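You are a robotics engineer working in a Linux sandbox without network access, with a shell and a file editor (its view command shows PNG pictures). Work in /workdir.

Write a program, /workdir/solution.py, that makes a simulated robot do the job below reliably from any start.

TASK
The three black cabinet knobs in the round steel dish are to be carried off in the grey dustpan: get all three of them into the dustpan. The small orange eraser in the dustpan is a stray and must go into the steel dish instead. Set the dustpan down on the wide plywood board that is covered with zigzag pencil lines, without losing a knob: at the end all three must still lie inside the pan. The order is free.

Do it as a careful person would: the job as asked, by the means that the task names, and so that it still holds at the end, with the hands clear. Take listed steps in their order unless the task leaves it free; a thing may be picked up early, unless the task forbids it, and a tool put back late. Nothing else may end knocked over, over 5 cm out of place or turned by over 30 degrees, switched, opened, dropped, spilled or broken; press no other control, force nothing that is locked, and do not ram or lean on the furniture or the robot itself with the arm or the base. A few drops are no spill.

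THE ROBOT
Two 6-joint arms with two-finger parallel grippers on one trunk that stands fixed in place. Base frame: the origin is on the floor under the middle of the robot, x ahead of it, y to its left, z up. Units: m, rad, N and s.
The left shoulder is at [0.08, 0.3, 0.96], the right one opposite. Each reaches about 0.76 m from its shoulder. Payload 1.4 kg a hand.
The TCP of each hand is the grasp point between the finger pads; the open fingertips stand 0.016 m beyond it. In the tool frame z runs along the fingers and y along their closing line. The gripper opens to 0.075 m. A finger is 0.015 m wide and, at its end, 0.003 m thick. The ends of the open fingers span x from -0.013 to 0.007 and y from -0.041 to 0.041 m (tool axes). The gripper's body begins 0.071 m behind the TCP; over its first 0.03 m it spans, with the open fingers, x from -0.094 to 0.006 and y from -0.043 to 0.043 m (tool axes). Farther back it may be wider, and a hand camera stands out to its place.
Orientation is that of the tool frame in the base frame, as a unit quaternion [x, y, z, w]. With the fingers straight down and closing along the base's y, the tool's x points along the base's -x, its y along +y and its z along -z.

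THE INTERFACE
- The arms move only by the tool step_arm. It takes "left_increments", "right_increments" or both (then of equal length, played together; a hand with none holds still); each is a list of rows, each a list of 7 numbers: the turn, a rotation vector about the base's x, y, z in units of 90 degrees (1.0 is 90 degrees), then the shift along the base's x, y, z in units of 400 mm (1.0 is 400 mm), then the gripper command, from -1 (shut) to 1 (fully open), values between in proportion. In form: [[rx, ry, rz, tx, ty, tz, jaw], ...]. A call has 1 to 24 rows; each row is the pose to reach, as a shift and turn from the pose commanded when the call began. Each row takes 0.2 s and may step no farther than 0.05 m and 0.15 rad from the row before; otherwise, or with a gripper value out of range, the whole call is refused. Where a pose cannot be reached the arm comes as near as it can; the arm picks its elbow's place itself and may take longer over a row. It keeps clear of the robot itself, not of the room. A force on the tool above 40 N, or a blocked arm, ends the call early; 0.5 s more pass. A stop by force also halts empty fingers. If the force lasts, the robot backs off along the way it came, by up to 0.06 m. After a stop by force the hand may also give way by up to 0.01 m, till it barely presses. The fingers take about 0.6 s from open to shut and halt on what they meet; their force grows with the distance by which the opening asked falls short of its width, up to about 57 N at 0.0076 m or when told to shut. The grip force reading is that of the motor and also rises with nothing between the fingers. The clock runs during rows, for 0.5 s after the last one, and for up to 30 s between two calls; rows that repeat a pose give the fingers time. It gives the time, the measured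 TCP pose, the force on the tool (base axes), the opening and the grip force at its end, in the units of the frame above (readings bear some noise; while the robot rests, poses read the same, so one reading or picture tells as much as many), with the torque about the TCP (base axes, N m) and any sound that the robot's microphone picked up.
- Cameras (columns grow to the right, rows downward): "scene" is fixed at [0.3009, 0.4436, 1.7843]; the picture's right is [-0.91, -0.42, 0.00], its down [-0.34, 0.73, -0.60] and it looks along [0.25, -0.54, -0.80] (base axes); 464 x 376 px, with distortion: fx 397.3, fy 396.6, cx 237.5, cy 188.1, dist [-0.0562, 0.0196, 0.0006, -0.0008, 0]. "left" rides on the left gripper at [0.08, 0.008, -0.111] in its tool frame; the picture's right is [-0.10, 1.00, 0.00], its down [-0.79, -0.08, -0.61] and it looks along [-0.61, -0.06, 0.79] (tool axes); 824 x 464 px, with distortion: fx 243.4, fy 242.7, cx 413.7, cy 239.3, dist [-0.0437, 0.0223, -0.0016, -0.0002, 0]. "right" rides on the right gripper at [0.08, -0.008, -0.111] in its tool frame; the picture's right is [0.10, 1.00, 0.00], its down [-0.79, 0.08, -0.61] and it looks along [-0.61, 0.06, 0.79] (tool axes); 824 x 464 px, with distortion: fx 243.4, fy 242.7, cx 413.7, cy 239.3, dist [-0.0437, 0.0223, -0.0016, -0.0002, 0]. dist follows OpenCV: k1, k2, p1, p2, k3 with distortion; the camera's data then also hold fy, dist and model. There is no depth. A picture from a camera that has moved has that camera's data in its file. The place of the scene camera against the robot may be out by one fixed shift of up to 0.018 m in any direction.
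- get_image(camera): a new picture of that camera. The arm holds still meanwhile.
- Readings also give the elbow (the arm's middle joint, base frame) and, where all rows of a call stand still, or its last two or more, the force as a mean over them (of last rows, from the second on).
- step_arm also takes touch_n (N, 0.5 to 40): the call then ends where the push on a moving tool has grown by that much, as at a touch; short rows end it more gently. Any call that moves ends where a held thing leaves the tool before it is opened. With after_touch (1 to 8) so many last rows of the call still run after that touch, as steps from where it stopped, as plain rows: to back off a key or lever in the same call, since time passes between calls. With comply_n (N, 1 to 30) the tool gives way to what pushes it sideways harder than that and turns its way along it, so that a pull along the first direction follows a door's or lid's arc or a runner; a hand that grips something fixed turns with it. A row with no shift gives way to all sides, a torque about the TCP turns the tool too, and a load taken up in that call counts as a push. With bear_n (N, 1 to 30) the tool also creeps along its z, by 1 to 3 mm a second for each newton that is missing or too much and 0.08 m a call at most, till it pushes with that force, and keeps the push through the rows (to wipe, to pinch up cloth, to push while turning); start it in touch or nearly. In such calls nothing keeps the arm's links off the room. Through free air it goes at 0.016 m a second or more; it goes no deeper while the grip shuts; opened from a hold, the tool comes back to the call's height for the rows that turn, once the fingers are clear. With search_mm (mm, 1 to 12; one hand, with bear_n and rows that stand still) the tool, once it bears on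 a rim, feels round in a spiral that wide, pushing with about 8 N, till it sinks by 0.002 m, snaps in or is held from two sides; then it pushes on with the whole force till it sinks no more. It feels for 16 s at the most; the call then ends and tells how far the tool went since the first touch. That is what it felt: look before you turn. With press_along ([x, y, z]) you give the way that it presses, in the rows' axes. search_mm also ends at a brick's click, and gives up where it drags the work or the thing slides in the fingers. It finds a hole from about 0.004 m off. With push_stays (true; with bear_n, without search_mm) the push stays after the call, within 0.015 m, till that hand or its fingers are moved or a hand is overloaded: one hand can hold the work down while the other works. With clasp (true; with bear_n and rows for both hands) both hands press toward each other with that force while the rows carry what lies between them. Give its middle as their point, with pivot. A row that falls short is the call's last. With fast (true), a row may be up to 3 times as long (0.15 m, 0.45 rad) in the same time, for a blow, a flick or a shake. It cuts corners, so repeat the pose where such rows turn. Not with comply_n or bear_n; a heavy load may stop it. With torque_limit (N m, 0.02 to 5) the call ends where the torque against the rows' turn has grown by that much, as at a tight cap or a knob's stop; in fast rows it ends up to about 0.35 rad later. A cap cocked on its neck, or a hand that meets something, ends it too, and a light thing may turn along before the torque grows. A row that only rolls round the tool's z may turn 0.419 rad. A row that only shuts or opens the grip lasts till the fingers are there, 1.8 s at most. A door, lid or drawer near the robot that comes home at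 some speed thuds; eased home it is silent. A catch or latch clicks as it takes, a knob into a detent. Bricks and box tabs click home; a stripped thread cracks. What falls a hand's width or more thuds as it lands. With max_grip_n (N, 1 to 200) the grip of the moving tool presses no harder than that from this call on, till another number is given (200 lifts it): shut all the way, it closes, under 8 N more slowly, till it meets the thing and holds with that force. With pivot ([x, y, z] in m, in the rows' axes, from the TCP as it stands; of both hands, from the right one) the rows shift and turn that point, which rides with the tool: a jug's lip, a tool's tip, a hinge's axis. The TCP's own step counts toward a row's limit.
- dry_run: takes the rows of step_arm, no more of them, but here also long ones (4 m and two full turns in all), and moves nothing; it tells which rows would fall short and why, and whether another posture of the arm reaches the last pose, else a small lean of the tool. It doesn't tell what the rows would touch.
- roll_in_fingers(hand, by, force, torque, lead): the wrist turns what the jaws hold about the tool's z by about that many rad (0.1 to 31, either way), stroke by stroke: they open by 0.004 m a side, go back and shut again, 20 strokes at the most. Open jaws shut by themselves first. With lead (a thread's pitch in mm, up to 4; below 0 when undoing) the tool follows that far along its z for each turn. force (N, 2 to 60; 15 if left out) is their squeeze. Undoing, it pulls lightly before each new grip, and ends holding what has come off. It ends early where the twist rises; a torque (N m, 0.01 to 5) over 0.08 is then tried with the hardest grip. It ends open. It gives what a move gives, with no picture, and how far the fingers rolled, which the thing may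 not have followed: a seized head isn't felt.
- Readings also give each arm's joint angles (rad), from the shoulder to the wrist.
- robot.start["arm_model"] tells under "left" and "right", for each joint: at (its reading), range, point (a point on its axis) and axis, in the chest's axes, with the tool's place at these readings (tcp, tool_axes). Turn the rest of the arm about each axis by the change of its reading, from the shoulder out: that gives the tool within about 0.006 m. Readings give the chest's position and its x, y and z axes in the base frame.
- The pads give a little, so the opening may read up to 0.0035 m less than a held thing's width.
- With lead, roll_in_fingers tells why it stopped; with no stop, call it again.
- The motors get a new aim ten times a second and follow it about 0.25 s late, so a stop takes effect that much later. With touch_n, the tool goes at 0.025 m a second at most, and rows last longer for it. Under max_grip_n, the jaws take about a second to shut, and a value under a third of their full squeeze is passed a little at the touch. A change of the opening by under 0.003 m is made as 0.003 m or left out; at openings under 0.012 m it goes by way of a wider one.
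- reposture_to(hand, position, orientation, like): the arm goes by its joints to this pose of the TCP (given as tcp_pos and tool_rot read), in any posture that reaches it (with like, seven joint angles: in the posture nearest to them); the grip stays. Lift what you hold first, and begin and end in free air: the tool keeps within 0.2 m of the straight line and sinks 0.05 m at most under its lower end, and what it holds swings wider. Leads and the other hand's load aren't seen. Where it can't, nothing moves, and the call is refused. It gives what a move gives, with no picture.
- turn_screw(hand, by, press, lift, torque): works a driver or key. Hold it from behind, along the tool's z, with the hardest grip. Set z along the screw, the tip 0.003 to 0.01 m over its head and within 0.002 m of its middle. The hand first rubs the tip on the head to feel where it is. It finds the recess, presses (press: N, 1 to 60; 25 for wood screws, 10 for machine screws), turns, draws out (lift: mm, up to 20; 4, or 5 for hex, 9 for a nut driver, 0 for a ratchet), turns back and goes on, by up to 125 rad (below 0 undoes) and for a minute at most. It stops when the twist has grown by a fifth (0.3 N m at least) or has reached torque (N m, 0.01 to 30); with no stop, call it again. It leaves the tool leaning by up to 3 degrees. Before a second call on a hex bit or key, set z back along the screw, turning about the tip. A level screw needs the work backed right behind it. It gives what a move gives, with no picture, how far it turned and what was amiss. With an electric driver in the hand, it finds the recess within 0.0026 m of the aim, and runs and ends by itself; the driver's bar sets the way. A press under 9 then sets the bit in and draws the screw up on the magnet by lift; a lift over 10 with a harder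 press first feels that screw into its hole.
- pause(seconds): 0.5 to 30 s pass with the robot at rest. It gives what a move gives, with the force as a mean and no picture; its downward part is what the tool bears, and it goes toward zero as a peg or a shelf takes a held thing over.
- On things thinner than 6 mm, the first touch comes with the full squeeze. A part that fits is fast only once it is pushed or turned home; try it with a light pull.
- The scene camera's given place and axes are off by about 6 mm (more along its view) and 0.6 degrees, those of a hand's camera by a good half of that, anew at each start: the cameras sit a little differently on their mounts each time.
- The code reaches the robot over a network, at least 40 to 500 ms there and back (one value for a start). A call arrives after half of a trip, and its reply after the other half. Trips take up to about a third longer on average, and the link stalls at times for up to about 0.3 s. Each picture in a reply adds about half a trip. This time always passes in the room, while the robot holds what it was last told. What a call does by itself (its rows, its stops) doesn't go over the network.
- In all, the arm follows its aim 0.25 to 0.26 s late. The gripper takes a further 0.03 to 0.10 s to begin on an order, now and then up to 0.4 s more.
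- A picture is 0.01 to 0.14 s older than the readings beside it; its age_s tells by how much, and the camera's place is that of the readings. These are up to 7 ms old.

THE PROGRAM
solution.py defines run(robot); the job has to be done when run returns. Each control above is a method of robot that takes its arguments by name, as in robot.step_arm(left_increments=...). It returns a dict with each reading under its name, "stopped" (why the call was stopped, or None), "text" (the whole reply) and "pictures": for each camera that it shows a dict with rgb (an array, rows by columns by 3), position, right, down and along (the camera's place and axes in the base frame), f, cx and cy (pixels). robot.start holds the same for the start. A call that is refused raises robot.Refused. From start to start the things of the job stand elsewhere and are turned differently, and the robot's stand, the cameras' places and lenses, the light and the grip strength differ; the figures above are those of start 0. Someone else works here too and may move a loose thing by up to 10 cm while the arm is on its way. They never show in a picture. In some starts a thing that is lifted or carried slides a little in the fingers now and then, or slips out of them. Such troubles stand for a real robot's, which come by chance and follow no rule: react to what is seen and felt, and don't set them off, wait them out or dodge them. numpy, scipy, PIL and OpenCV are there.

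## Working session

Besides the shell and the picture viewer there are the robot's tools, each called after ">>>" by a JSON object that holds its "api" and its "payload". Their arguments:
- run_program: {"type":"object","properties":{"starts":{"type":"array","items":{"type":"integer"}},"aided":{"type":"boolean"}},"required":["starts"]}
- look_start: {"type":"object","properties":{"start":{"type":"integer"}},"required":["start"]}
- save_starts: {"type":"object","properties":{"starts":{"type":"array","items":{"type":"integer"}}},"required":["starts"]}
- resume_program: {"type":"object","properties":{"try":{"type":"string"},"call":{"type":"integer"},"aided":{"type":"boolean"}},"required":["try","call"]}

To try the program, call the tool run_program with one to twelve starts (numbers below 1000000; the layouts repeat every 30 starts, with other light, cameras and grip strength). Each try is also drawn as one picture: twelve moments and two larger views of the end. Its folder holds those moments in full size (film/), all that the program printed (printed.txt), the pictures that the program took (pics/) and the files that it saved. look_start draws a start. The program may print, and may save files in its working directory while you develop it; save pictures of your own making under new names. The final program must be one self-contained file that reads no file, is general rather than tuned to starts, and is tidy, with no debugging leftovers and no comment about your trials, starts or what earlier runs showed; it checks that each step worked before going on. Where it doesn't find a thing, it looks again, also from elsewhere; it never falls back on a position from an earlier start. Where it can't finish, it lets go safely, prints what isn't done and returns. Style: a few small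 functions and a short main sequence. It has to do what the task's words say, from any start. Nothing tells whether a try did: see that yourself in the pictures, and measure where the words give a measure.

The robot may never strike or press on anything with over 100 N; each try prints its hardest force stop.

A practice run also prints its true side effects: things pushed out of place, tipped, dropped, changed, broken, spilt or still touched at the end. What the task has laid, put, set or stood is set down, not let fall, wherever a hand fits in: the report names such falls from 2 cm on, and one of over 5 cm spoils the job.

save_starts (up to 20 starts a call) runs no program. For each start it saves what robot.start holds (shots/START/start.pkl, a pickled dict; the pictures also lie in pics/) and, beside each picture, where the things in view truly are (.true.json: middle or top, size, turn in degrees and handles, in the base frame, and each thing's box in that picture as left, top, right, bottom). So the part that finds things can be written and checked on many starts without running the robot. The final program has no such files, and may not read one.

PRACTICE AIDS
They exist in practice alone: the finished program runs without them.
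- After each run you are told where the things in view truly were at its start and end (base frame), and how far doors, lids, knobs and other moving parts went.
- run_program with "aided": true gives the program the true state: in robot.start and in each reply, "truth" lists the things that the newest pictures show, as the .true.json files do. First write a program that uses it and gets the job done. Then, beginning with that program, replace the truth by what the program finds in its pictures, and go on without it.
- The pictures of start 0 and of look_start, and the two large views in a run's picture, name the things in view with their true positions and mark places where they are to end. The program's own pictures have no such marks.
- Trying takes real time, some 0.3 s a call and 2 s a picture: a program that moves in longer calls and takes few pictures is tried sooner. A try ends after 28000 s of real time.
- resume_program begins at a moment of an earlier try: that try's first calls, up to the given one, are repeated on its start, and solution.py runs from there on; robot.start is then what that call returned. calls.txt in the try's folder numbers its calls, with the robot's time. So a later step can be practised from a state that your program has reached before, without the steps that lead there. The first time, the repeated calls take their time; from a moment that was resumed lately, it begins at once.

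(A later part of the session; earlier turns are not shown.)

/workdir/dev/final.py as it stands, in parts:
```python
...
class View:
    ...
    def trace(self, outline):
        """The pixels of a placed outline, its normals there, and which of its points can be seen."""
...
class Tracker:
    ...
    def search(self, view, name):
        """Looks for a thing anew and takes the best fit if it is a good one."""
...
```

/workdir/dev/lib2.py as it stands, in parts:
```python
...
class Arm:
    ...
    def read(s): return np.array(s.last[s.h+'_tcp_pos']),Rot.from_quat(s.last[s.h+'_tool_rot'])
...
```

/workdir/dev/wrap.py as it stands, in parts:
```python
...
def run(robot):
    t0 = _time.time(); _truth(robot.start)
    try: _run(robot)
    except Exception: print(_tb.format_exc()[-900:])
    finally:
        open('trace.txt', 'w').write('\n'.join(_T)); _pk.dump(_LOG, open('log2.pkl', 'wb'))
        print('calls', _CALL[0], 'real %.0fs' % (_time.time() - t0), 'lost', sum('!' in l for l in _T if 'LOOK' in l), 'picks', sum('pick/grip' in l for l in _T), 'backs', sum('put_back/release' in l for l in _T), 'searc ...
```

```bash
cd /workdir; grep -n -E "TRUE|GRIP|SEARCH|LOWERED|release" runs/010_start18/trace.txt | sed 's/, /,/g' | cut -c1-170 | head -120; cat runs/010_start18/printed.txt
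```

```text
1:      TRUE knob [540,265,926] y0 t0; knob [540,215,926] y0 t0; knob [590,240,926] y0 t0; pan [598,30,932] y-180 t0; eraser [600,100,909] y0 t0; dish [565,240,921] y0 t0
8:      SEARCH pan True pan [551,23,900] y-3 t0
9:      SEARCH dish True dish [567,227,900] y-1 t0 pan [550,22,900] y-3 t0
12:      GRIP knob [540,206,914] [0.75  0.    0.044 0.005] cost 1.1
22:      LOWERED [2,0,1]
26:      TRUE knob [538,215,974] y0 t1
31:      TRUE knob [568,46,979] y-59 t8
34:      TRUE knob [598,31,947] y-60 t11
41:      LOWERED [2,-2,3]
42:      TRUE knob [606,30,917] y-60 t5
43:33 34s l put/release/grip d [0,0,0] at [605,34,912] [-27,41] F [5,-2,4] Tx 0.08 w 0.0444 q4 0.96  
48:      TRUE knob [606,30,916] y-60 t0; pan [598,31,932] y-180 t0
51:      GRIP knob [543,269,914] [-0.75   0.     0.044  0.005] cost 1.6
61:      LOWERED [0,0,1]
65:      TRUE knob [538,267,976] y0 t0
72:      TRUE knob [577,41,916] y-122 t108; eraser [601,97,909] y7 t0
75:      GRIP knob [593,245,914] [0.    0.    0.044 0.005] cost 0.0
87:      LOWERED [0,0,1]
92:      TRUE knob [590,241,973] y0 t1
97:      TRUE knob [547,7,983] y-25 t8
100:      TRUE knob [571,-13,954] y-26 t11
107:      LOWERED [2,-1,2]
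108:      TRUE knob [579,-19,917] y-25 t6
109:82 86s l put/release/grip d [0,0,0] at [577,-13,911] [-32,40] F [-6,3,0] Tx -0.01 w 0.0446 q4 0.96  
114:      TRUE knob [577,42,916] y-122 t108; knob [606,31,916] y-60 t0; knob [579,-19,916] y-25 t0; pan [598,32,932] y-180 t0; eraser [601,98,909] y7 t0
121:      GRIP eraser [597,105,903] [0.    0.    0.037 0.007] cost 0.0
131:      LOWERED [2,-1,1]
136:      TRUE eraser [602,101,967] y7 t2
143:      TRUE eraser [568,135,909] y7 t0
150:      GRIP eraser [563,137,903] [ 0.    -0.004  0.037  0.007] cost 13.6
160:      LOWERED [4,-2,11]
161:      TRUE eraser [569,136,909] y7 t0
166:      TRUE knob [574,45,916] y-108 t108; knob [605,35,916] y-59 t0; knob [578,-15,916] y-24 t0; pan [596,36,932] y-179 t0; eraser [566,139,909] y7 t0
169:      GRIP eraser [563,140,903] [ 0.    -0.004  0.037  0.007] cost 15.2
180:      LOWERED [4,-1,10]
181:      TRUE eraser [568,139,909] y7 t1
186:      TRUE knob [574,46,916] y-109 t108; knob [604,36,916] y-59 t0; knob [578,-14,916] y-24 t0; pan [596,37,932] y-179 t0; eraser [565,141,909] y8 t0
189:      GRIP eraser [560,142,903] [ 0.    -0.004  0.037  0.007] cost 16.0
200:      LOWERED [3,-2,10]
201:      TRUE eraser [568,141,909] y8 t1
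206:      TRUE knob [574,47,916] y-111 t108; knob [604,37,916] y-59 t0; pan [595,38,932] y-179 t0; eraser [563,143,909] y7 t0
209:      GRIP eraser [558,143,903] [ 0.    -0.004  0.037  0.007] cost 18.0
220:      LOWERED [5,-2,10]
221:      TRUE knob [578,-13,916] y-24 t0; eraser [566,143,909] y7 t1
226:      TRUE knob [573,50,916] y-120 t108; knob [602,40,916] y-58 t0; knob [577,-11,916] y-23 t0; pan [593,42,932] y-178 t0; eraser [561,145,909] y8 t0
232:      SEARCH pan True pan [565,40,900] y1 t0
233:      SEARCH board True board [618,-351,900] y79 t0 pan [565,40,900] y1 t0
241:      LOWERED [0,0,-1]
248:      TRUE knob [574,48,968] y-125 t106; knob [603,38,968] y-58 t2; knob [578,-12,966] y-23 t2; pan [594,40,984] y-178 t2; eraser [563,144,964] y7 t2
251:      TRUE knob [568,-16,967] y-61 t106; knob [601,-27,966] y-62 t2; knob [573,-75,965] y-27 t2; pan [592,-25,982] y179 t2; eraser [568,81,963] y4 t2
254:      TRUE knob [570,-83,967] y-47 t106; knob [604,-96,967] y-65 t2; knob [573,-143,965] y-30 t2; pan [595,-93,983] y175 t2; eraser [577,14,964] y0 t2
257:      TRUE knob [571,-147,967] y-34 t105; knob [608,-162,967] y-68 t3; knob [574,-207,965] y-33 t3; pan [599,-159,983] y172 t3; eraser [587,-51,965] y-3 t3
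260:      TRUE knob [574,-210,967] y-36 t106; knob [611,-228,967] y-71 t2; knob [575,-271,965] y-36 t2; pan [603,-224,983] y169 t2; eraser [596,-116,963] y-6 t2
263:      TRUE knob [572,-270,974] y-36 t105; knob [622,-298,975] y-74 t3; knob [583,-339,972] y-39 t3; pan [613,-294,991] y166 t3; eraser [613,-185,971] y-9 t3
266:      TRUE knob [596,-338,966] y-39 t106; knob [640,-366,966] y-78 t2; knob [599,-404,964] y-43 t2; pan [632,-361,982] y162 t2; eraser [638,-252,963] y-13 t2
279:      LOWERED [2,-1,-2]
280:      TRUE knob [596,-341,934] y-38 t108; knob [641,-368,934] y-78 t0; knob [600,-407,934] y-43 t0; pan [633,-363,950] y163 t0; eraser [638,-255,927] y-12 t0
281:202 212s r carry_pan/release/grip d [0,0,0] at [584,-466,932] [-16,38] F [-4,1,0] Tx -0.07 w 0.0338 q4 1.23  
289:      GRIP eraser [635,-250,918] [0.    0.    0.037 0.007] cost 19.7
299:      LOWERED [11,2,32]
300:      TRUE knob [608,-338,934] y-42 t108; knob [650,-367,934] y-81 t0; knob [607,-404,934] y-46 t0; pan [643,-362,950] y159 t0; eraser [654,-254,927] y-16 t0
307:      TRUE knob [607,-338,934] y-41 t108; knob [649,-367,934] y-81 t0; knob [606,-404,934] y-46 t0; pan [641,-362,950] y159 t0; eraser [652,-254,927] y-15 t0
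310:      GRIP eraser [637,-249,920] [0.    0.    0.037 0.007] cost 19.7
320:      LOWERED [0,1,0]
321:      TRUE knob [612,-340,934] y-43 t108; knob [653,-370,934] y-83 t0; knob [609,-405,934] y-48 t0; pan [646,-364,950] y158 t0; eraser [660,-257,927] y-17 t0
326:      TRUE knob [635,-352,966] y-47 t95; knob [663,-372,963] y-77 t13; knob [621,-408,952] y-43 t13; pan [656,-371,979] y163 t13; eraser [659,-258,984] y-17 t1
336:      LOWERED [0,0,3]
337:      TRUE knob [640,-358,935] y-133 t108; knob [623,-415,935] y-42 t1; knob [664,-376,934] y-77 t1; pan [659,-372,950] y165 t1; eraser [659,-259,929] y-16 t0
338:244 264s r put_back/release/grip d [0,0,0] at [640,-250,931] [-15,42] F [-5,-1,-1] Tx 0.01 w 0.0391 q4 0.99  
342:      TRUE knob [640,-358,934] y-132 t108; knob [622,-414,934] y-42 t0; knob [664,-376,934] y-77 t0; pan [659,-372,950] y165 t0; eraser [658,-259,927] y-16 t0
345:      GRIP eraser [641,-243,920] [0.1   0.    0.04  0.007] cost 20.1
361:      LOWERED [2,-1,3]
362:      TRUE knob [623,-415,934] y-42 t0; eraser [659,-259,927] y-16 t0
369:      TRUE knob [643,-363,966] y-29 t96; knob [636,-422,953] y-36 t12; knob [674,-380,964] y-70 t12; pan [671,-380,980] y172 t12; eraser [654,-266,982] y-8 t2
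378:      LOWERED [-1,0,4]
379:      TRUE knob [648,-366,935] y-103 t108; knob [634,-424,935] y-36 t1; knob [673,-381,935] y-70 t1; pan [671,-378,951] y172 t0; eraser [652,-265,929] y-8 t1
380:276 304s r put_back/release/grip d [0,0,0] at [652,-255,937] [-8,43] F [-4,0,-2] Tx -0.01 w 0.0391 q4 0.98  
384:      TRUE knob [649,-366,934] y-103 t108; knob [634,-424,934] y-36 t0; knob [673,-381,934] y-70 t0; pan [671,-377,950] y172 t0; eraser [652,-266,927] y-8 t0
385:      SEARCH pan True board [620,-348,900] y79 t0 pan [631,-369,916] y-6 t0
388:      GRIP eraser [640,-264,920] [ 0.    -0.004  0.037  0.007] cost 21.2
400:      LOWERED [2,0,1]
407:      TRUE knob [650,-371,966] y-108 t95; knob [637,-428,953] y-34 t13; knob [675,-386,964] y-69 t13; pan [672,-386,980] y173 t13; eraser [651,-273,985] y-7 t2
420:      LOWERED [0,-1,0]
421:      TRUE knob [600,-476,939] y19 t61; knob [659,-485,934] y-66 t0; knob [628,-482,934] y-41 t0; pan [671,-382,950] y173 t0; eraser [650,-270,928] y-7 t0
422:309 345s r put_back/release/grip d [0,0,0] at [648,-267,931] [-7,41] F [1,1,0] Tx -0.1 w 0.0391 q4 1.01  
428:      TRUE eraser [649,-276,927] y-6 t0
477:      GRIP eraser [643,-267,923] [ 0.    -0.004  0.037  0.007] cost 15.2
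483:      TRUE eraser [650,-276,927] y-6 t0
488:      LOWERED [13,1,31]
489:      TRUE knob [604,-472,939] y13 t61; knob [662,-486,934] y-70 t0; knob [632,-479,934] y-45 t0; pan [683,-384,950] y169 t0; eraser [671,-276,927] y-11 t0
496:      TRUE knob [632,-480,934] y-45 t0; eraser [670,-276,927] y-11 t0
511:      GRIP eraser [652,-266,923] [ 0.    -0.004  0.037  0.007] cost 13.4
522:      LOWERED [6,0,11]
523:      TRUE knob [605,-470,939] y12 t61; knob [663,-484,934] y-71 t0; knob [632,-477,934] y-46 t0; pan [685,-382,950] y168 t0; eraser [674,-275,927] y-11 t1
528:      TRUE eraser [666,-274,928] y-10 t0
543:      GRIP eraser [655,-265,922] [ 0.    -0.004  0.037  0.007] cost 16.0
553:      LOWERED [7,0,12]
554:      TRUE knob [605,-469,939] y12 t61; eraser [671,-274,927] y-10 t0
559:      TRUE eraser [662,-274,928] y-9 t0
574:      GRIP eraser [653,-265,922] [ 0.    -0.004  0.037  0.007] cost 9.2
585:      LOWERED [1,-1,1]
586:      TRUE knob [605,-467,939] y11 t61; knob [663,-481,934] y-72 t0; knob [632,-474,934] y-47 t0; pan [686,-380,950] y168 t0; eraser [664,-272,928] y-10 t0
591:      TRUE knob [605,-466,939] y10 t61; eraser [664,-277,994] y-6 t4
594:      TRUE eraser [572,-66,995] y23 t1
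597:      TRUE eraser [588,-57,958] y24 t2
605:      LOWERED [4,2,2]
606:      TRUE eraser [597,-50,906] y24 t1
607:421 477s r put/release/grip d [0,0,0] at [588,-49,910] [26,43] F [4,1,4] Tx 0.06 w 0.0361 q4 1.21  
612:      TRUE eraser [599,-57,906] y25 t0
644:      GRIP eraser [589,-52,900] [0.    0.    0.037 0.007] cost 0.0
657:      LOWERED [1,-1,2]
658:      TRUE eraser [599,-56,906] y24 t0
663:      TRUE eraser [594,-55,969] y-3 t1
666:      TRUE eraser [545,237,970] y-5 t4
669:      TRUE eraser [566,237,955] y-6 t2
677:      LOWERED [2,0,3]
678:      TRUE eraser [579,239,920] y-5 t1
679:468 530s l put/release/grip d [0,0,0] at [574,242,926] [-6,52] F [-2,1,2] Tx 0.07 w 0.0361 q4 1.85  
684:      TRUE eraser [580,239,920] y-5 t0
TEST DROP knob [([9, -202, 16], 108), ([38, -213, 16], 0), ([22, -3, 26], 0)]
The knob slipped out of the fingers.
TEST DROP eraser [([-1, -109, 9], 0)]
The eraser slipped out of the fingers.
Not done: seen are 2 of 3 knobs in the dustpan and 1 of 1 eraser in the dish
calls 499 real 834s lost 6 picks 9 backs 3 searches 5 far 11
```

View /workdir/runs/010_start18/film.png

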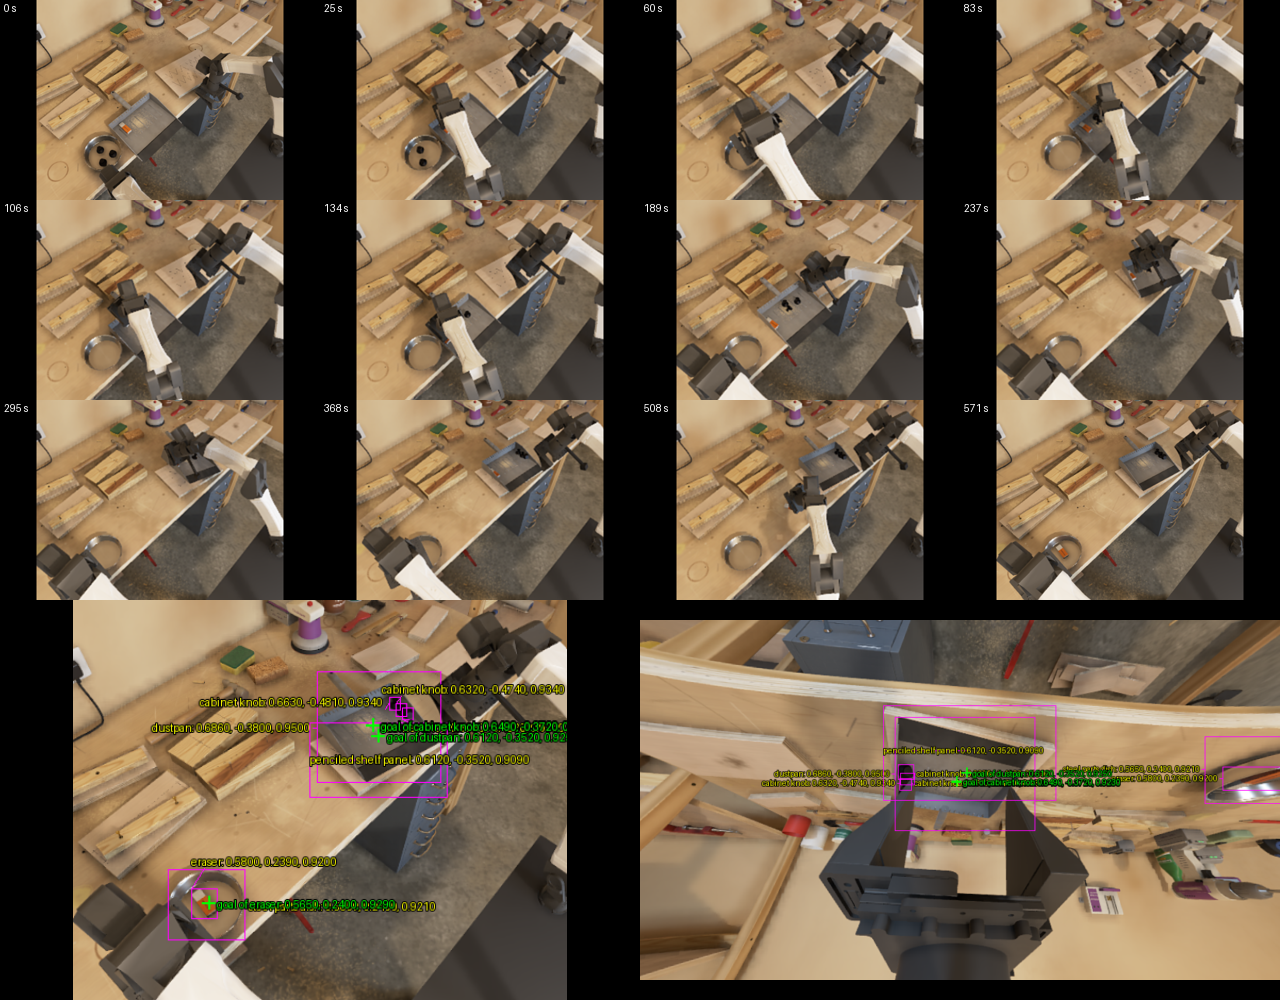

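```bash
cd /workdir
cp dev/final.py dev/final_v2.py; cat dev/final.py dev/wrap.py > solution.py; cat dev/sumr.py
```

```text
# summary of traces: python dev/sumr.py 008
import sys,glob,re
for d in sorted(glob.glob('/workdir/runs/%s_start*'%sys.argv[1]),key=lambda d:int(d.split('start')[1])):
    try: L=open(d+'/trace.txt').read().split('\n')
    except FileNotFoundError: continue
    low=[l.split('LOWERED')[1].strip() for l in L if 'LOWERED' in l]
    qs=[float(x) for l in L if 'LOOK' in l for x in re.findall(r'\((0\.\d+),',l)]
    print(d.split('/')[-1],'picks',sum('GRIP' in l for l in L),'lost',sum('-> None' in l for l in L),'minq',sorted(qs)[:3],'srch',[l.split()[1][0]+l.split()[2][0] for l in L if 'SEARCH' in l],'minq4',min(float(x) for l in L for x in re.findall(r'q4 (\d\.\d+)',l)))
    print('    lowered',' '.join(x.replace(' ','') for x in low))
    for l in L:
        if re.search(r"q4 \d\.\d+ +[^ ]",l) and "can't t" not in l: print('    !',l[:40],'...',l.split('q4')[1][:170])
```

>>> {"api": "run_program", "payload": {"starts": [100,101,102,103,104,105,106,107,108,109,110,111], "aided": true}}

```text
start 100: the program ran to its end; ended at 173 s after 188 calls; force stops 0; side effects: none; picture: runs/011_start100/film.png
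truly, at the start (base frame, m): cabinet knob middle [0.54, 0.215, 0.926], turned 0.0 degrees; dustpan middle [0.598, -0.02, 0.932], turned -180.0 degrees; cabinet knob middle [0.54, 0.165, 0.926], turned 0.0 degrees; eraser middle [0.6, 0.05, 0.909], turned 0.0 degrees; steel parts dish middle [0.565, 0.19, 0.921], turned 0.0 degrees; cabinet knob middle [0.59, 0.19, 0.926], turned 0.0 degrees; dustpan top [0.56, -0.02, 0.905], turned -180.0 degrees; penciled shelf panel middle [0.572, -0.438, 0.909], turned 85.0 degrees; second nail middle [0.798, -0.184, 0.958], slid to 0.0 (shut 0.0, open 0.026); vise jaw middle [0.526, 0.7, 0.961], slid to 0.05 (shut 0.0, open 0.08); trim strip middle [0.795, -0.124, 0.941], turned -87.0 degrees; first cleat screw middle [0.825, 0.223, 0.945], slid to 0.0 (shut 0.0, open 0.024); cleat middle [0.819, 0.153, 0.927], turned -95.0 degrees; pine batten middle [0.807, -0.12, 0.919], turned -94.0 degrees
truly, at the end (base frame, m): cabinet knob middle [0.528, -0.39, 0.935], turned -4.0 degrees; dustpan middle [0.588, -0.451, 0.95], turned 163.0 degrees; cabinet knob middle [0.55, -0.443, 0.934], turned -85.0 degrees; eraser middle [0.577, 0.187, 0.92], turned -13.0 degrees; steel parts dish middle [0.565, 0.19, 0.921], turned 0.0 degrees; cabinet knob middle [0.503, -0.47, 0.935], turned -44.0 degrees; dustpan top [0.552, -0.44, 0.923], turned 163.0 degrees; penciled shelf panel middle [0.572, -0.438, 0.909], turned 85.0 degrees; vise jaw middle [0.526, 0.7, 0.961], slid to 0.05 (shut 0.0, open 0.08); cordless drill chuck middle [0.848, 0.46, 1.102], turned to 0.0 degrees (shut 0.0, open 360.0)
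truly, parts that move: second nail slides from 0 (shut) to 26 (open) mm: 0 at the start, 0 to 0 on the way, 0 at the end; vise jaw slides from 0 (shut) to 80 (open) mm: 50 at the start, 50 to 50 on the way, 50 at the end; first cleat screw slides from 0 (shut) to 24 (open) mm: 0 at the start, 0 to 0 on the way, 0 at the end; second cleat screw slides from 0 (shut) to 24 (open) mm: 0 at the start, 0 to 0 on the way, 0 at the end; first nail slides from 0 (shut) to 26 (open) mm: 0 at the start, 0 to 0 on the way, 0 at the end; cordless drill chuck turns from 0 (shut) to 360 (open) degrees: 0 at the start, 0 to 0 on the way, 0 at the end; cordless drill trigger slides from 0 (shut) to 8 (open) mm: -0 at the start, -0 to -0 on the way, -0 at the end
calls 188 real 299s lost 0 picks 4 backs 0 searches 4 far 0

start 101: the program ran to its end; ended at 190 s after 185 calls; force stops 0; side effects: none; picture: runs/011_start101/film.png
truly, at the start (base frame, m): cabinet knob middle [0.54, 0.215, 0.926], turned 0.0 degrees; dustpan middle [0.598, -0.02, 0.932], turned -180.0 degrees; cabinet knob middle [0.54, 0.165, 0.926], turned 0.0 degrees; eraser middle [0.6, 0.05, 0.909], turned 0.0 degrees; steel parts dish middle [0.565, 0.19, 0.921], turned 0.0 degrees; cabinet knob middle [0.59, 0.19, 0.926], turned 0.0 degrees; dustpan top [0.56, -0.02, 0.905], turned -180.0 degrees; penciled shelf panel middle [0.584, -0.379, 0.909], turned 74.0 degrees; second nail middle [0.798, -0.184, 0.958], slid to 0.0 (shut 0.0, open 0.026); vise jaw middle [0.526, 0.7, 0.961], slid to 0.05 (shut 0.0, open 0.08); first cleat screw middle [0.825, 0.223, 0.945], slid to 0.0 (shut 0.0, open 0.024); trim strip middle [0.795, -0.124, 0.941], turned -87.0 degrees; cleat middle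 [0.819, 0.153, 0.927], turned -95.0 degrees; pine batten middle [0.807, -0.12, 0.919], turned -94.0 degrees
truly, at the end (base frame, m): cabinet knob middle [0.593, -0.36, 0.934], turned -4.0 degrees; dustpan middle [0.605, -0.391, 0.95], turned 162.0 degrees; cabinet knob middle [0.541, -0.384, 0.934], turned -80.0 degrees; eraser middle [0.579, 0.185, 0.92], turned -13.0 degrees; steel parts dish middle [0.565, 0.19, 0.921], turned 0.0 degrees; cabinet knob middle [0.546, -0.333, 0.935], turned -37.0 degrees; dustpan top [0.569, -0.38, 0.923], turned 162.0 degrees; penciled shelf panel middle [0.584, -0.379, 0.909], turned 74.0 degrees; vise jaw middle [0.526, 0.7, 0.961], slid to 0.05 (shut 0.0, open 0.08); cordless drill chuck middle [0.848, 0.46, 1.102], turned to 0.0 degrees (shut 0.0, open 360.0)
truly, parts that move: second nail slides from 0 (shut) to 26 (open) mm: 0 at the start, 0 to 0 on the way, 0 at the end; vise jaw slides from 0 (shut) to 80 (open) mm: 50 at the start, 50 to 50 on the way, 50 at the end; first cleat screw slides from 0 (shut) to 24 (open) mm: 0 at the start, 0 to 0 on the way, 0 at the end; second cleat screw slides from 0 (shut) to 24 (open) mm: 0 at the start, 0 to 0 on the way, 0 at the end; first nail slides from 0 (shut) to 26 (open) mm: 0 at the start, 0 to 0 on the way, 0 at the end; cordless drill chuck turns from 0 (shut) to 360 (open) degrees: 0 at the start, 0 to 0 on the way, 0 at the end
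calls 185 real 323s lost 0 picks 4 backs 0 searches 4 far 1

start 102: the program ran to its end; ended at 200 s after 187 calls; force stops 0; side effects: none; picture: runs/011_start102/film.png
truly, at the start (base frame, m): cabinet knob middle [0.54, 0.265, 0.926], turned 0.0 degrees; dustpan middle [0.598, 0.03, 0.932], turned -180.0 degrees; cabinet knob middle [0.54, 0.215, 0.926], turned 0.0 degrees; eraser middle [0.6, 0.1, 0.909], turned 0.0 degrees; steel parts dish middle [0.565, 0.24, 0.921], turned 0.0 degrees; cabinet knob middle [0.59, 0.24, 0.926], turned 0.0 degrees; dustpan top [0.56, 0.03, 0.905], turned -180.0 degrees; penciled shelf panel middle [0.58, -0.299, 0.909], turned -86.0 degrees; second nail middle [0.798, -0.134, 0.958], slid to 0.0 (shut 0.0, open 0.026)
truly, at the end (base frame, m): cabinet knob middle [0.544, -0.294, 0.934], turned -8.0 degrees; dustpan middle [0.598, -0.31, 0.95], turned 163.0 degrees; cabinet knob middle [0.597, -0.296, 0.934], turned -76.0 degrees; eraser middle [0.578, 0.236, 0.92], turned -6.0 degrees; steel parts dish middle [0.565, 0.24, 0.921], turned 0.0 degrees; cabinet knob middle [0.523, -0.348, 0.934], turned -45.0 degrees; dustpan top [0.562, -0.298, 0.923], turned 163.0 degrees; penciled shelf panel middle [0.58, -0.299, 0.909], turned -86.0 degrees; vise handle middle [0.417, 0.75, 0.946], turned to -0.0 degrees (shut 0.0, open 360.0); vise jaw middle [0.526, 0.75, 0.961], slid to 0.05 (shut 0.0, open 0.08)
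truly, parts that move: second nail slides from 0 (shut) to 26 (open) mm: 0 at the start, 0 to 0 on the way, 0 at the end; second cleat screw slides from 0 (shut) to 24 (open) mm: 0 at the start, 0 to 0 on the way, 0 at the end; first cleat screw slides from 0 (shut) to 24 (open) mm: 0 at the start, 0 to 0 on the way, 0 at the end; first nail slides from 0 (shut) to 26 (open) mm: 0 at the start, 0 to 0 on the way, 0 at the end; cordless drill chuck turns from 0 (shut) to 360 (open) degrees: 0 at the start, 0 to 0 on the way, 0 at the end; cordless drill trigger slides from 0 (shut) to 8 (open) mm: -0 at the start, -0 to -0 on the way, -0 at the end; vise handle turns from 0 (shut) to 360 (open) degrees: -0 at the start, -0 to -0 on the way, -0 at the end; vise jaw slides from 0 (shut) to 80 (open) mm: 50 at the start, 50 to 50 on the way, 50 at the end
calls 187 real 308s lost 0 picks 4 backs 0 searches 4 far 0

start 103: the program ran to its end; ended at 290 s after 209 calls; force stops 0; side effects: none; picture: runs/011_start103/film.png
truly, at the start (base frame, m): cabinet knob middle [0.54, 0.265, 0.926], turned 0.0 degrees; dustpan middle [0.598, 0.03, 0.932], turned -180.0 degrees; cabinet knob middle [0.54, 0.215, 0.926], turned 0.0 degrees; eraser middle [0.6, 0.1, 0.909], turned 0.0 degrees; steel parts dish middle [0.565, 0.24, 0.921], turned 0.0 degrees; cabinet knob middle [0.59, 0.24, 0.926], turned 0.0 degrees; dustpan top [0.56, 0.03, 0.905], turned -180.0 degrees; penciled shelf panel middle [0.61, -0.276, 0.909], turned -87.0 degrees; second nail middle [0.798, -0.134, 0.958], slid to 0.0 (shut 0.0, open 0.026)
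truly, at the end (base frame, m): cabinet knob middle [0.58, -0.275, 0.934], turned -9.0 degrees; dustpan middle [0.629, -0.288, 0.95], turned 163.0 degrees; cabinet knob middle [0.627, -0.285, 0.934], turned -67.0 degrees; eraser middle [0.578, 0.239, 0.92], turned -7.0 degrees; steel parts dish middle [0.566, 0.24, 0.921], turned 0.0 degrees; cabinet knob middle [0.573, -0.335, 0.934], turned -43.0 degrees; dustpan top [0.593, -0.277, 0.923], turned 163.0 degrees; penciled shelf panel middle [0.61, -0.276, 0.909], turned -87.0 degrees; vise handle middle [0.417, 0.75, 0.946], turned to -0.0 degrees (shut 0.0, open 360.0); vise jaw middle [0.526, 0.75, 0.961], slid to 0.05 (shut 0.0, open 0.08)
truly, parts that move: second nail slides from 0 (shut) to 26 (open) mm: 0 at the start, 0 to 0 on the way, 0 at the end; second cleat screw slides from 0 (shut) to 24 (open) mm: 0 at the start, 0 to 0 on the way, 0 at the end; first cleat screw slides from 0 (shut) to 24 (open) mm: 0 at the start, 0 to 0 on the way, 0 at the end; first nail slides from 0 (shut) to 26 (open) mm: 0 at the start, 0 to 0 on the way, 0 at the end; cordless drill chuck turns from 0 (shut) to 360 (open) degrees: 0 at the start, 0 to 0 on the way, 0 at the end; cordless drill trigger slides from 0 (shut) to 8 (open) mm: -0 at the start, -0 to -0 on the way, -0 at the end; cordless drill direction switch slides from -4 (shut) to 4 (open) mm: 4 at the start, 4 to 4 on the way, 4 at the end; vise handle turns from 0 (shut) to 360 (open) degrees: -0 at the start, -0 to -0 on the way, -0 at the end
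The knob slipped out of the fingers.
The knob slipped out of the fingers.
calls 209 real 407s lost 0 picks 6 backs 0 searches 4 far 1

start 104: the program ran to its end; ended at 178 s after 190 calls; force stops 0; side effects: none; picture: runs/011_start104/film.png
truly, at the start (base frame, m): cabinet knob middle [0.54, 0.265, 0.926], turned 0.0 degrees; dustpan middle [0.598, 0.03, 0.932], turned -180.0 degrees; cabinet knob middle [0.54, 0.215, 0.926], turned 0.0 degrees; eraser middle [0.6, 0.1, 0.909], turned 0.0 degrees; steel parts dish middle [0.565, 0.24, 0.921], turned 0.0 degrees; cabinet knob middle [0.59, 0.24, 0.926], turned 0.0 degrees; dustpan top [0.56, 0.03, 0.905], turned -180.0 degrees; penciled shelf panel middle [0.631, -0.326, 0.909], turned -8.0 degrees; second nail middle [0.798, -0.134, 0.958], slid to 0.0 (shut 0.0, open 0.026)
truly, at the end (base frame, m): cabinet knob middle [0.598, -0.322, 0.934], turned -9.0 degrees; dustpan middle [0.651, -0.338, 0.95], turned 163.0 degrees; cabinet knob middle [0.65, -0.339, 0.934], turned -80.0 degrees; eraser middle [0.577, 0.24, 0.92], turned -6.0 degrees; steel parts dish middle [0.565, 0.24, 0.921], turned 0.0 degrees; cabinet knob middle [0.607, -0.379, 0.934], turned -44.0 degrees; dustpan top [0.615, -0.327, 0.923], turned 163.0 degrees; penciled shelf panel middle [0.631, -0.326, 0.909], turned -8.0 degrees; vise jaw middle [0.526, 0.75, 0.961], slid to 0.05 (shut 0.0, open 0.08)
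truly, parts that move: second nail slides from 0 (shut) to 26 (open) mm: 0 at the start, 0 to 0 on the way, 0 at the end; second cleat screw slides from 0 (shut) to 24 (open) mm: 0 at the start, 0 to 0 on the way, 0 at the end; first cleat screw slides from 0 (shut) to 24 (open) mm: 0 at the start, 0 to 0 on the way, 0 at the end; first nail slides from 0 (shut) to 26 (open) mm: 0 at the start, 0 to 0 on the way, 0 at the end; cordless drill chuck turns from 0 (shut) to 360 (open) degrees: 0 at the start, 0 to 0 on the way, 0 at the end; cordless drill trigger slides from 0 (shut) to 8 (open) mm: -0 at the start, -0 to -0 on the way, -0 at the end; vise handle turns from 0 (shut) to 360 (open) degrees: -0 at the start, -0 to -0 on the way, -0 at the end; vise jaw slides from 0 (shut) to 80 (open) mm: 50 at the start, 50 to 50 on the way, 50 at the end
calls 190 real 313s lost 0 picks 4 backs 0 searches 4 far 0

start 105: the program ran to its end; ended at 179 s after 176 calls; force stops 0; side effects: none; picture: runs/011_start105/film.png
truly, at the start (base frame, m): cabinet knob middle [0.54, 0.215, 0.926], turned 0.0 degrees; dustpan middle [0.598, -0.02, 0.932], turned -180.0 degrees; cabinet knob middle [0.54, 0.165, 0.926], turned 0.0 degrees; eraser middle [0.6, 0.05, 0.909], turned 0.0 degrees; steel parts dish middle [0.565, 0.19, 0.921], turned 0.0 degrees; cabinet knob middle [0.59, 0.19, 0.926], turned 0.0 degrees; dustpan top [0.56, -0.02, 0.905], turned -180.0 degrees; penciled shelf panel middle [0.684, -0.413, 0.909], turned 2.0 degrees; second nail middle [0.798, -0.184, 0.958], slid to 0.0 (shut 0.0, open 0.026); vise jaw middle [0.526, 0.7, 0.961], slid to 0.05 (shut 0.0, open 0.08); first cleat screw middle [0.825, 0.223, 0.945], slid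 to 0.0 (shut 0.0, open 0.024); trim strip middle [0.795, -0.124, 0.941], turned -87.0 degrees; cleat middle [0.819, 0.153, 0.927], turned -95.0 degrees; pine batten middle [0.807, -0.12, 0.919], turned -94.0 degrees
truly, at the end (base frame, m): cabinet knob middle [0.626, -0.415, 0.935], turned -9.0 degrees; dustpan middle [0.703, -0.427, 0.95], turned 163.0 degrees; cabinet knob middle [0.68, -0.408, 0.934], turned -85.0 degrees; eraser middle [0.582, 0.185, 0.92], turned -12.0 degrees; steel parts dish middle [0.565, 0.19, 0.921], turned 0.0 degrees; cabinet knob middle [0.64, -0.363, 0.935], turned -37.0 degrees; dustpan top [0.667, -0.415, 0.923], turned 163.0 degrees; penciled shelf panel middle [0.684, -0.413, 0.909], turned 2.0 degrees; vise jaw middle [0.526, 0.7, 0.961], slid to 0.05 (shut 0.0, open 0.08); cordless drill chuck middle [0.848, 0.46, 1.102], turned to 0.0 degrees (shut 0.0, open 360.0); trim strip middle [0.795, -0.124, 0.941], turned -87.0 degrees
truly, parts that move: second nail slides from 0 (shut) to 26 (open) mm: 0 at the start, 0 to 0 on the way, 0 at the end; vise jaw slides from 0 (shut) to 80 (open) mm: 50 at the start, 50 to 50 on the way, 50 at the end; first cleat screw slides from 0 (shut) to 24 (open) mm: 0 at the start, 0 to 0 on the way, 0 at the end; second cleat screw slides from 0 (shut) to 24 (open) mm: 0 at the start, 0 to 0 on the way, 0 at the end; first nail slides from 0 (shut) to 26 (open) mm: 0 at the start, 0 to 0 on the way, 0 at the end; cordless drill chuck turns from 0 (shut) to 360 (open) degrees: 0 at the start, 0 to 0 on the way, 0 at the end; sander switch slides from -4 (shut) to 4 (open) mm: -4 at the start, -4 to -4 on the way, -4 at the end
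calls 176 real 298s lost 0 picks 4 backs 0 searches 4 far 1

start 106: the program ran to its end; ended at 236 s after 188 calls; force stops 0; side effects: none; picture: runs/011_start106/film.png
truly, at the start (base frame, m): cabinet knob middle [0.54, 0.215, 0.926], turned 0.0 degrees; dustpan middle [0.598, -0.02, 0.932], turned -180.0 degrees; cabinet knob middle [0.54, 0.165, 0.926], turned 0.0 degrees; eraser middle [0.6, 0.05, 0.909], turned 0.0 degrees; steel parts dish middle [0.565, 0.19, 0.921], turned 0.0 degrees; cabinet knob middle [0.59, 0.19, 0.926], turned 0.0 degrees; dustpan top [0.56, -0.02, 0.905], turned -180.0 degrees; penciled shelf panel middle [0.569, -0.368, 0.909], turned 97.0 degrees; vise jaw middle [0.526, 0.7, 0.961], slid to 0.05 (shut 0.0, open 0.08); first cleat screw middle [0.825, 0.223, 0.945], slid to 0.0 (shut 0.0, open 0.024); cleat middle [0.819, 0.153, 0.927], turned -95.0 degrees
truly, at the end (base frame, m): cabinet knob middle [0.522, -0.361, 0.935], turned -9.0 degrees; dustpan middle [0.594, -0.382, 0.95], turned 162.0 degrees; cabinet knob middle [0.574, -0.369, 0.934], turned -77.0 degrees; eraser middle [0.578, 0.187, 0.92], turned -11.0 degrees; steel parts dish middle [0.565, 0.19, 0.921], turned 0.0 degrees; cabinet knob middle [0.501, -0.414, 0.935], turned -46.0 degrees; dustpan top [0.558, -0.37, 0.923], turned 162.0 degrees; penciled shelf panel middle [0.569, -0.368, 0.909], turned 97.0 degrees; vise handle middle [0.417, 0.7, 0.946], turned to -0.0 degrees (shut 0.0, open 360.0); vise jaw middle [0.526, 0.7, 0.961], slid to 0.05 (shut 0.0, open 0.08); cordless drill chuck middle [0.848, 0.46, 1.102], turned to 0.0 degrees (shut 0.0, open 360.0); trim strip middle [0.795, -0.124, 0.941], turned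 -87.0 degrees
truly, parts that move: vise jaw slides from 0 (shut) to 80 (open) mm: 50 at the start, 50 to 50 on the way, 50 at the end; first cleat screw slides from 0 (shut) to 24 (open) mm: 0 at the start, 0 to 0 on the way, 0 at the end; second cleat screw slides from 0 (shut) to 24 (open) mm: 0 at the start, 0 to 0 on the way, 0 at the end; first nail slides from 0 (shut) to 26 (open) mm: 0 at the start, 0 to 0 on the way, 0 at the end; second nail slides from 0 (shut) to 26 (open) mm: 0 at the start, 0 to 0 on the way, 0 at the end; cordless drill chuck turns from 0 (shut) to 360 (open) degrees: 0 at the start, 0 to 0 on the way, 0 at the end; cordless drill trigger slides from 0 (shut) to 8 (open) mm: -0 at the start, -0 to -0 on the way, -0 at the end; vise handle turns from 0 (shut) to 360 (open) degrees: -0 at the start, -0 to -0 on the way, -0 at the end
calls 188 real 355s lost 0 picks 4 backs 0 searches 4 far 0

start 107: the program ran to its end; ended at 217 s after 183 calls; force stops 0; side effects: none; picture: runs/011_start107/film.png
truly, at the start (base frame, m): cabinet knob middle [0.54, 0.265, 0.926], turned 0.0 degrees; dustpan middle [0.598, 0.03, 0.932], turned -180.0 degrees; cabinet knob middle [0.54, 0.215, 0.926], turned 0.0 degrees; eraser middle [0.6, 0.1, 0.909], turned 0.0 degrees; steel parts dish middle [0.565, 0.24, 0.921], turned 0.0 degrees; cabinet knob middle [0.59, 0.24, 0.926], turned 0.0 degrees; dustpan top [0.56, 0.03, 0.905], turned -180.0 degrees; penciled shelf panel middle [0.627, -0.342, 0.909], turned -88.0 degrees; second nail middle [0.798, -0.134, 0.958], slid to 0.0 (shut 0.0, open 0.026)
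truly, at the end (base frame, m): cabinet knob middle [0.625, -0.337, 0.934], turned 2.0 degrees; dustpan middle [0.646, -0.352, 0.95], turned 162.0 degrees; cabinet knob middle [0.574, -0.333, 0.935], turned -89.0 degrees; eraser middle [0.579, 0.238, 0.92], turned -8.0 degrees; steel parts dish middle [0.565, 0.24, 0.921], turned 0.0 degrees; cabinet knob middle [0.566, -0.392, 0.934], turned -45.0 degrees; dustpan top [0.61, -0.341, 0.923], turned 162.0 degrees; penciled shelf panel middle [0.627, -0.342, 0.909], turned -88.0 degrees; vise jaw middle [0.526, 0.75, 0.961], slid to 0.05 (shut 0.0, open 0.08)
truly, parts that move: second nail slides from 0 (shut) to 26 (open) mm: 0 at the start, 0 to 0 on the way, 0 at the end; second cleat screw slides from 0 (shut) to 24 (open) mm: 0 at the start, 0 to 0 on the way, 0 at the end; first cleat screw slides from 0 (shut) to 24 (open) mm: 0 at the start, 0 to 0 on the way, 0 at the end; cordless drill chuck turns from 0 (shut) to 360 (open) degrees: 0 at the start, 0 to 0 on the way, 0 at the end; first nail slides from 0 (shut) to 26 (open) mm: 0 at the start, 0 to 0 on the way, 0 at the end; vise jaw slides from 0 (shut) to 80 (open) mm: 50 at the start, 50 to 50 on the way, 50 at the end
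calls 183 real 338s lost 0 picks 4 backs 0 searches 4 far 0

start 108: the program ran to its end; ended at 172 s after 180 calls; force stops 0; side effects: none; picture: runs/011_start108/film.png
truly, at the start (base frame, m): cabinet knob middle [0.54, 0.265, 0.926], turned 0.0 degrees; dustpan middle [0.598, 0.03, 0.932], turned -180.0 degrees; cabinet knob middle [0.54, 0.215, 0.926], turned 0.0 degrees; eraser middle [0.6, 0.1, 0.909], turned 0.0 degrees; steel parts dish middle [0.565, 0.24, 0.921], turned 0.0 degrees; cabinet knob middle [0.59, 0.24, 0.926], turned 0.0 degrees; dustpan top [0.56, 0.03, 0.905], turned -180.0 degrees; penciled shelf panel middle [0.612, -0.352, 0.909], turned 80.0 degrees; second nail middle [0.798, -0.134, 0.958], slid to 0.0 (shut 0.0, open 0.026)
truly, at the end (base frame, m): cabinet knob middle [0.581, -0.353, 0.934], turned -1.0 degrees; dustpan middle [0.633, -0.368, 0.95], turned 163.0 degrees; cabinet knob middle [0.632, -0.367, 0.934], turned -78.0 degrees; eraser middle [0.579, 0.238, 0.92], turned -7.0 degrees; steel parts dish middle [0.565, 0.24, 0.921], turned 0.0 degrees; cabinet knob middle [0.593, -0.41, 0.934], turned -43.0 degrees; dustpan top [0.597, -0.356, 0.923], turned 163.0 degrees; penciled shelf panel middle [0.612, -0.352, 0.909], turned 80.0 degrees; vise handle middle [0.417, 0.75, 0.946], turned to -0.0 degrees (shut 0.0, open 360.0); vise jaw middle [0.526, 0.75, 0.961], slid to 0.05 (shut 0.0, open 0.08)
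truly, parts that move: second nail slides from 0 (shut) to 26 (open) mm: 0 at the start, 0 to 0 on the way, 0 at the end; second cleat screw slides from 0 (shut) to 24 (open) mm: 0 at the start, 0 to 0 on the way, 0 at the end; first cleat screw slides from 0 (shut) to 24 (open) mm: 0 at the start, 0 to 0 on the way, 0 at the end; first nail slides from 0 (shut) to 26 (open) mm: 0 at the start, 0 to 0 on the way, 0 at the end; cordless drill chuck turns from 0 (shut) to 360 (open) degrees: 0 at the start, 0 to 0 on the way, 0 at the end; cordless drill trigger slides from 0 (shut) to 8 (open) mm: -0 at the start, -0 to -0 on the way, -0 at the end; vise handle turns from 0 (shut) to 360 (open) degrees: -0 at the start, -0 to -0 on the way, -0 at the end; vise jaw slides from 0 (shut) to 80 (open) mm: 50 at the start, 50 to 50 on the way, 50 at the end
calls 180 real 292s lost 0 picks 4 backs 0 searches 4 far 0

start 109: the program ran to its end; ended at 249 s after 203 calls; force stops 0; side effects: none; picture: runs/011_start109/film.png
truly, at the start (base frame, m): cabinet knob middle [0.54, 0.315, 0.926], turned 0.0 degrees; dustpan middle [0.598, 0.08, 0.932], turned -180.0 degrees; cabinet knob middle [0.54, 0.265, 0.926], turned 0.0 degrees; eraser middle [0.6, 0.15, 0.909], turned 0.0 degrees; steel parts dish middle [0.565, 0.29, 0.921], turned 0.0 degrees; cabinet knob middle [0.59, 0.29, 0.926], turned 0.0 degrees; dustpan top [0.56, 0.08, 0.905], turned -180.0 degrees; penciled shelf panel middle [0.575, -0.259, 0.909], turned -82.0 degrees; cleat middle [0.819, 0.253, 0.927], turned -95.0 degrees; first cleat screw middle [0.825, 0.323, 0.945], slid to 0.0 (shut 0.0, open 0.024); second cleat screw middle [0.812, 0.184, 0.945], slid to 0.0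 (shut 0.0, open 0.024); shelf end middle [0.844, 0.26, 0.909], turned -84.0 degrees
truly, at the end (base frame, m): cabinet knob middle [0.544, -0.252, 0.934], turned -1.0 degrees; dustpan middle [0.596, -0.268, 0.95], turned 162.0 degrees; cabinet knob middle [0.598, -0.268, 0.934], turned -69.0 degrees; eraser middle [0.574, 0.29, 0.92], turned -1.0 degrees; steel parts dish middle [0.565, 0.29, 0.921], turned 0.0 degrees; cabinet knob middle [0.554, -0.305, 0.934], turned -59.0 degrees; dustpan top [0.56, -0.256, 0.923], turned 162.0 degrees; penciled shelf panel middle [0.575, -0.259, 0.909], turned -82.0 degrees; trim strip middle [0.795, -0.024, 0.941], turned -87.0 degrees
truly, parts that move: first cleat screw slides from 0 (shut) to 24 (open) mm: 0 at the start, 0 to 0 on the way, 0 at the end; second cleat screw slides from 0 (shut) to 24 (open) mm: 0 at the start, 0 to 0 on the way, 0 at the end; first nail slides from 0 (shut) to 26 (open) mm: 0 at the start, 0 to 0 on the way, 0 at the end; second nail slides from 0 (shut) to 26 (open) mm: 0 at the start, 0 to 0 on the way, 0 at the end; cordless drill chuck turns from 0 (shut) to 360 (open) degrees: 0 at the start, 0 to 0 on the way, 0 at the end; cordless drill trigger slides from 0 (shut) to 8 (open) mm: -0 at the start, -0 to -0 on the way, -0 at the end
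calls 203 real 388s lost 0 picks 4 backs 0 searches 4 far 0

start 110: the program ran to its end; ended at 196 s after 189 calls; force stops 0; side effects: none; picture: runs/011_start110/film.png
truly, at the start (base frame, m): cabinet knob middle [0.54, 0.265, 0.926], turned 0.0 degrees; dustpan middle [0.598, 0.03, 0.932], turned -180.0 degrees; cabinet knob middle [0.54, 0.215, 0.926], turned 0.0 degrees; eraser middle [0.6, 0.1, 0.909], turned 0.0 degrees; steel parts dish middle [0.565, 0.24, 0.921], turned 0.0 degrees; cabinet knob middle [0.59, 0.24, 0.926], turned 0.0 degrees; dustpan top [0.56, 0.03, 0.905], turned -180.0 degrees; penciled shelf panel middle [0.591, -0.326, 0.909], turned 74.0 degrees; second nail middle [0.798, -0.134, 0.958], slid to 0.0 (shut 0.0, open 0.026)
truly, at the end (base frame, m): cabinet knob middle [0.571, -0.356, 0.934], turned -2.0 degrees; dustpan middle [0.612, -0.339, 0.95], turned 162.0 degrees; cabinet knob middle [0.615, -0.329, 0.934], turned -86.0 degrees; eraser middle [0.578, 0.237, 0.92], turned -5.0 degrees; steel parts dish middle [0.565, 0.24, 0.921], turned 0.0 degrees; cabinet knob middle [0.567, -0.304, 0.934], turned -37.0 degrees; dustpan top [0.576, -0.328, 0.923], turned 162.0 degrees; penciled shelf panel middle [0.591, -0.326, 0.909], turned 74.0 degrees; vise handle middle [0.417, 0.75, 0.946], turned to -0.0 degrees (shut 0.0, open 360.0); vise jaw middle [0.526, 0.75, 0.961], slid to 0.05 (shut 0.0, open 0.08)
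truly, parts that move: second nail slides from 0 (shut) to 26 (open) mm: 0 at the start, 0 to 0 on the way, 0 at the end; second cleat screw slides from 0 (shut) to 24 (open) mm: 0 at the start, 0 to 0 on the way, 0 at the end; first cleat screw slides from 0 (shut) to 24 (open) mm: 0 at the start, 0 to 0 on the way, 0 at the end; first nail slides from 0 (shut) to 26 (open) mm: 0 at the start, 0 to 0 on the way, 0 at the end; cordless drill chuck turns from 0 (shut) to 360 (open) degrees: 0 at the start, 0 to 0 on the way, 0 at the end; cordless drill trigger slides from 0 (shut) to 8 (open) mm: -0 at the start, -0 to -0 on the way, -0 at the end; vise handle turns from 0 (shut) to 360 (open) degrees: -0 at the start, -0 to -0 on the way, -0 at the end; vise jaw slides from 0 (shut) to 80 (open) mm: 50 at the start, 50 to 50 on the way, 50 at the end
calls 189 real 313s lost 0 picks 4 backs 0 searches 4 far 0

start 111: the program ran to its end; ended at 188 s after 188 calls; force stops 0; side effects: none; picture: runs/011_start111/film.png
truly, at the start (base frame, m): cabinet knob middle [0.59, 0.315, 0.926], turned 0.0 degrees; dustpan middle [0.648, 0.08, 0.932], turned -180.0 degrees; cabinet knob middle [0.59, 0.265, 0.926], turned 0.0 degrees; eraser middle [0.65, 0.15, 0.909], turned 0.0 degrees; steel parts dish middle [0.615, 0.29, 0.921], turned 0.0 degrees; cabinet knob middle [0.64, 0.29, 0.926], turned 0.0 degrees; dustpan top [0.61, 0.08, 0.905], turned -180.0 degrees; penciled shelf panel middle [0.669, -0.257, 0.909], turned -94.0 degrees
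truly, at the end (base frame, m): cabinet knob middle [0.638, -0.256, 0.934], turned -9.0 degrees; dustpan middle [0.692, -0.272, 0.95], turned 162.0 degrees; cabinet knob middle [0.603, -0.298, 0.935], turned -70.0 degrees; eraser middle [0.624, 0.29, 0.92], turned -1.0 degrees; steel parts dish middle [0.615, 0.29, 0.921], turned 0.0 degrees; cabinet knob middle [0.638, -0.206, 0.934], turned -36.0 degrees; dustpan top [0.656, -0.26, 0.923], turned 162.0 degrees; penciled shelf panel middle [0.669, -0.257, 0.909], turned -94.0 degrees
truly, parts that move: cordless drill chuck turns from 0 (shut) to 360 (open) degrees: 0 at the start, 0 to 0 on the way, 0 at the end; first cleat screw slides from 0 (shut) to 24 (open) mm: 0 at the start, 0 to 0 on the way, 0 at the end; second cleat screw slides from 0 (shut) to 24 (open) mm: 0 at the start, 0 to 0 on the way, 0 at the end; first nail slides from 0 (shut) to 26 (open) mm: 0 at the start, 0 to 0 on the way, 0 at the end; second nail slides from 0 (shut) to 26 (open) mm: 0 at the start, 0 to 0 on the way, 0 at the end; cordless drill trigger slides from 0 (shut) to 8 (open) mm: -0 at the start, -0 to -0 on the way, -0 at the end
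calls 188 real 317s lost 0 picks 4 backs 0 searches 4 far 0
```

```bash
cd /workdir; cat > dev/ev2.py <<'E'
# compact events per run: python dev/ev2.py 011
import sys,glob,re,numpy as np
for d in sorted(glob.glob('/workdir/runs/%s_start*'%sys.argv[1]),key=lambda d:int(d.split('start')[1])):
    try: L=open(d+'/trace.txt').read().split('\n')
    except FileNotFoundError: continue
    ev=[];c=0;pans=[]
    for i,l in enumerate(L):
        m=re.match(r'(\d+) ',l)
        if m: c=int(m.group(1)); 
        if m and ' at [' in l: last=l
        if '-> None' in l and '[' in l.split('->')[0]: ev.append('%d:refind-%s'%(c,l.split()[1][0]))
        if 'LOOK' in l and '!' in l: ev.append('%d:lost-%s'%(c,re.findall(r'(\w+)!',l)[0]))
        if 'pick/grip' in l or 'take_pan/grip' in l: ev.append('w%s'%re.findall(r' w (\S+)',l)[0][3:])
        if 'LOWERED' in l:
            v=eval(l.split('LOWERED')[1])
            if abs(v[2])>5 or np.hypot(*v[:2])>5: ev.append('%d:low%s'%(c,str(v).replace(' ','')))
        if m and ' at [' in l and re.search(r' (put|pick|carry_pan)/(?!grip|release)',l) and float(re.findall(r' w (\S+)',l)[0])<.001: ev.append('%d:EMPTY(%s)'%(c,l.split()[3]))
        if 'TRUE' in l and 'carry_pan' in last and 'lower' not in last: pans+=[(int(z)-932,int(t)) for z,t in re.findall(r'pan \[\d+, -?\d+, (\d+)\] y-?\d+ t(\d+)',l)]
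    qs=[float(x) for l in L if 'LOOK' in l for x in re.findall(r'\((0\.\d+),',l)]
    print(d.split('start')[1],'q',min(qs),'panz',[p[0] for p in pans][:7],'t',max([p[1] for p in pans]+[0]),' '.join(ev))
E
python dev/ev2.py 011; python dev/ev2.py 010
```

```text
Traceback (most recent call last):
  File "/workdir/dev/ev2.py", line 18, in <module>
    if 'TRUE' in l and 'carry_pan' in last and 'lower' not in last: pans+=[(int(z)-932,int(t)) for z,t in re.findall(r'pan \[\d+, -?\d+, (\d+)\] y-?\d+ t(\d+)',l)]
                                      ^^^^
NameError: name 'last' is not defined. Did you mean: 'list'?
Traceback (most recent call last):
  File "/workdir/dev/ev2.py", line 18, in <module>
    if 'TRUE' in l and 'carry_pan' in last and 'lower' not in last: pans+=[(int(z)-932,int(t)) for z,t in re.findall(r'pan \[\d+, -?\d+, (\d+)\] y-?\d+ t(\d+)',l)]
                                      ^^^^
NameError: name 'last' is not defined. Did you mean: 'list'?
```

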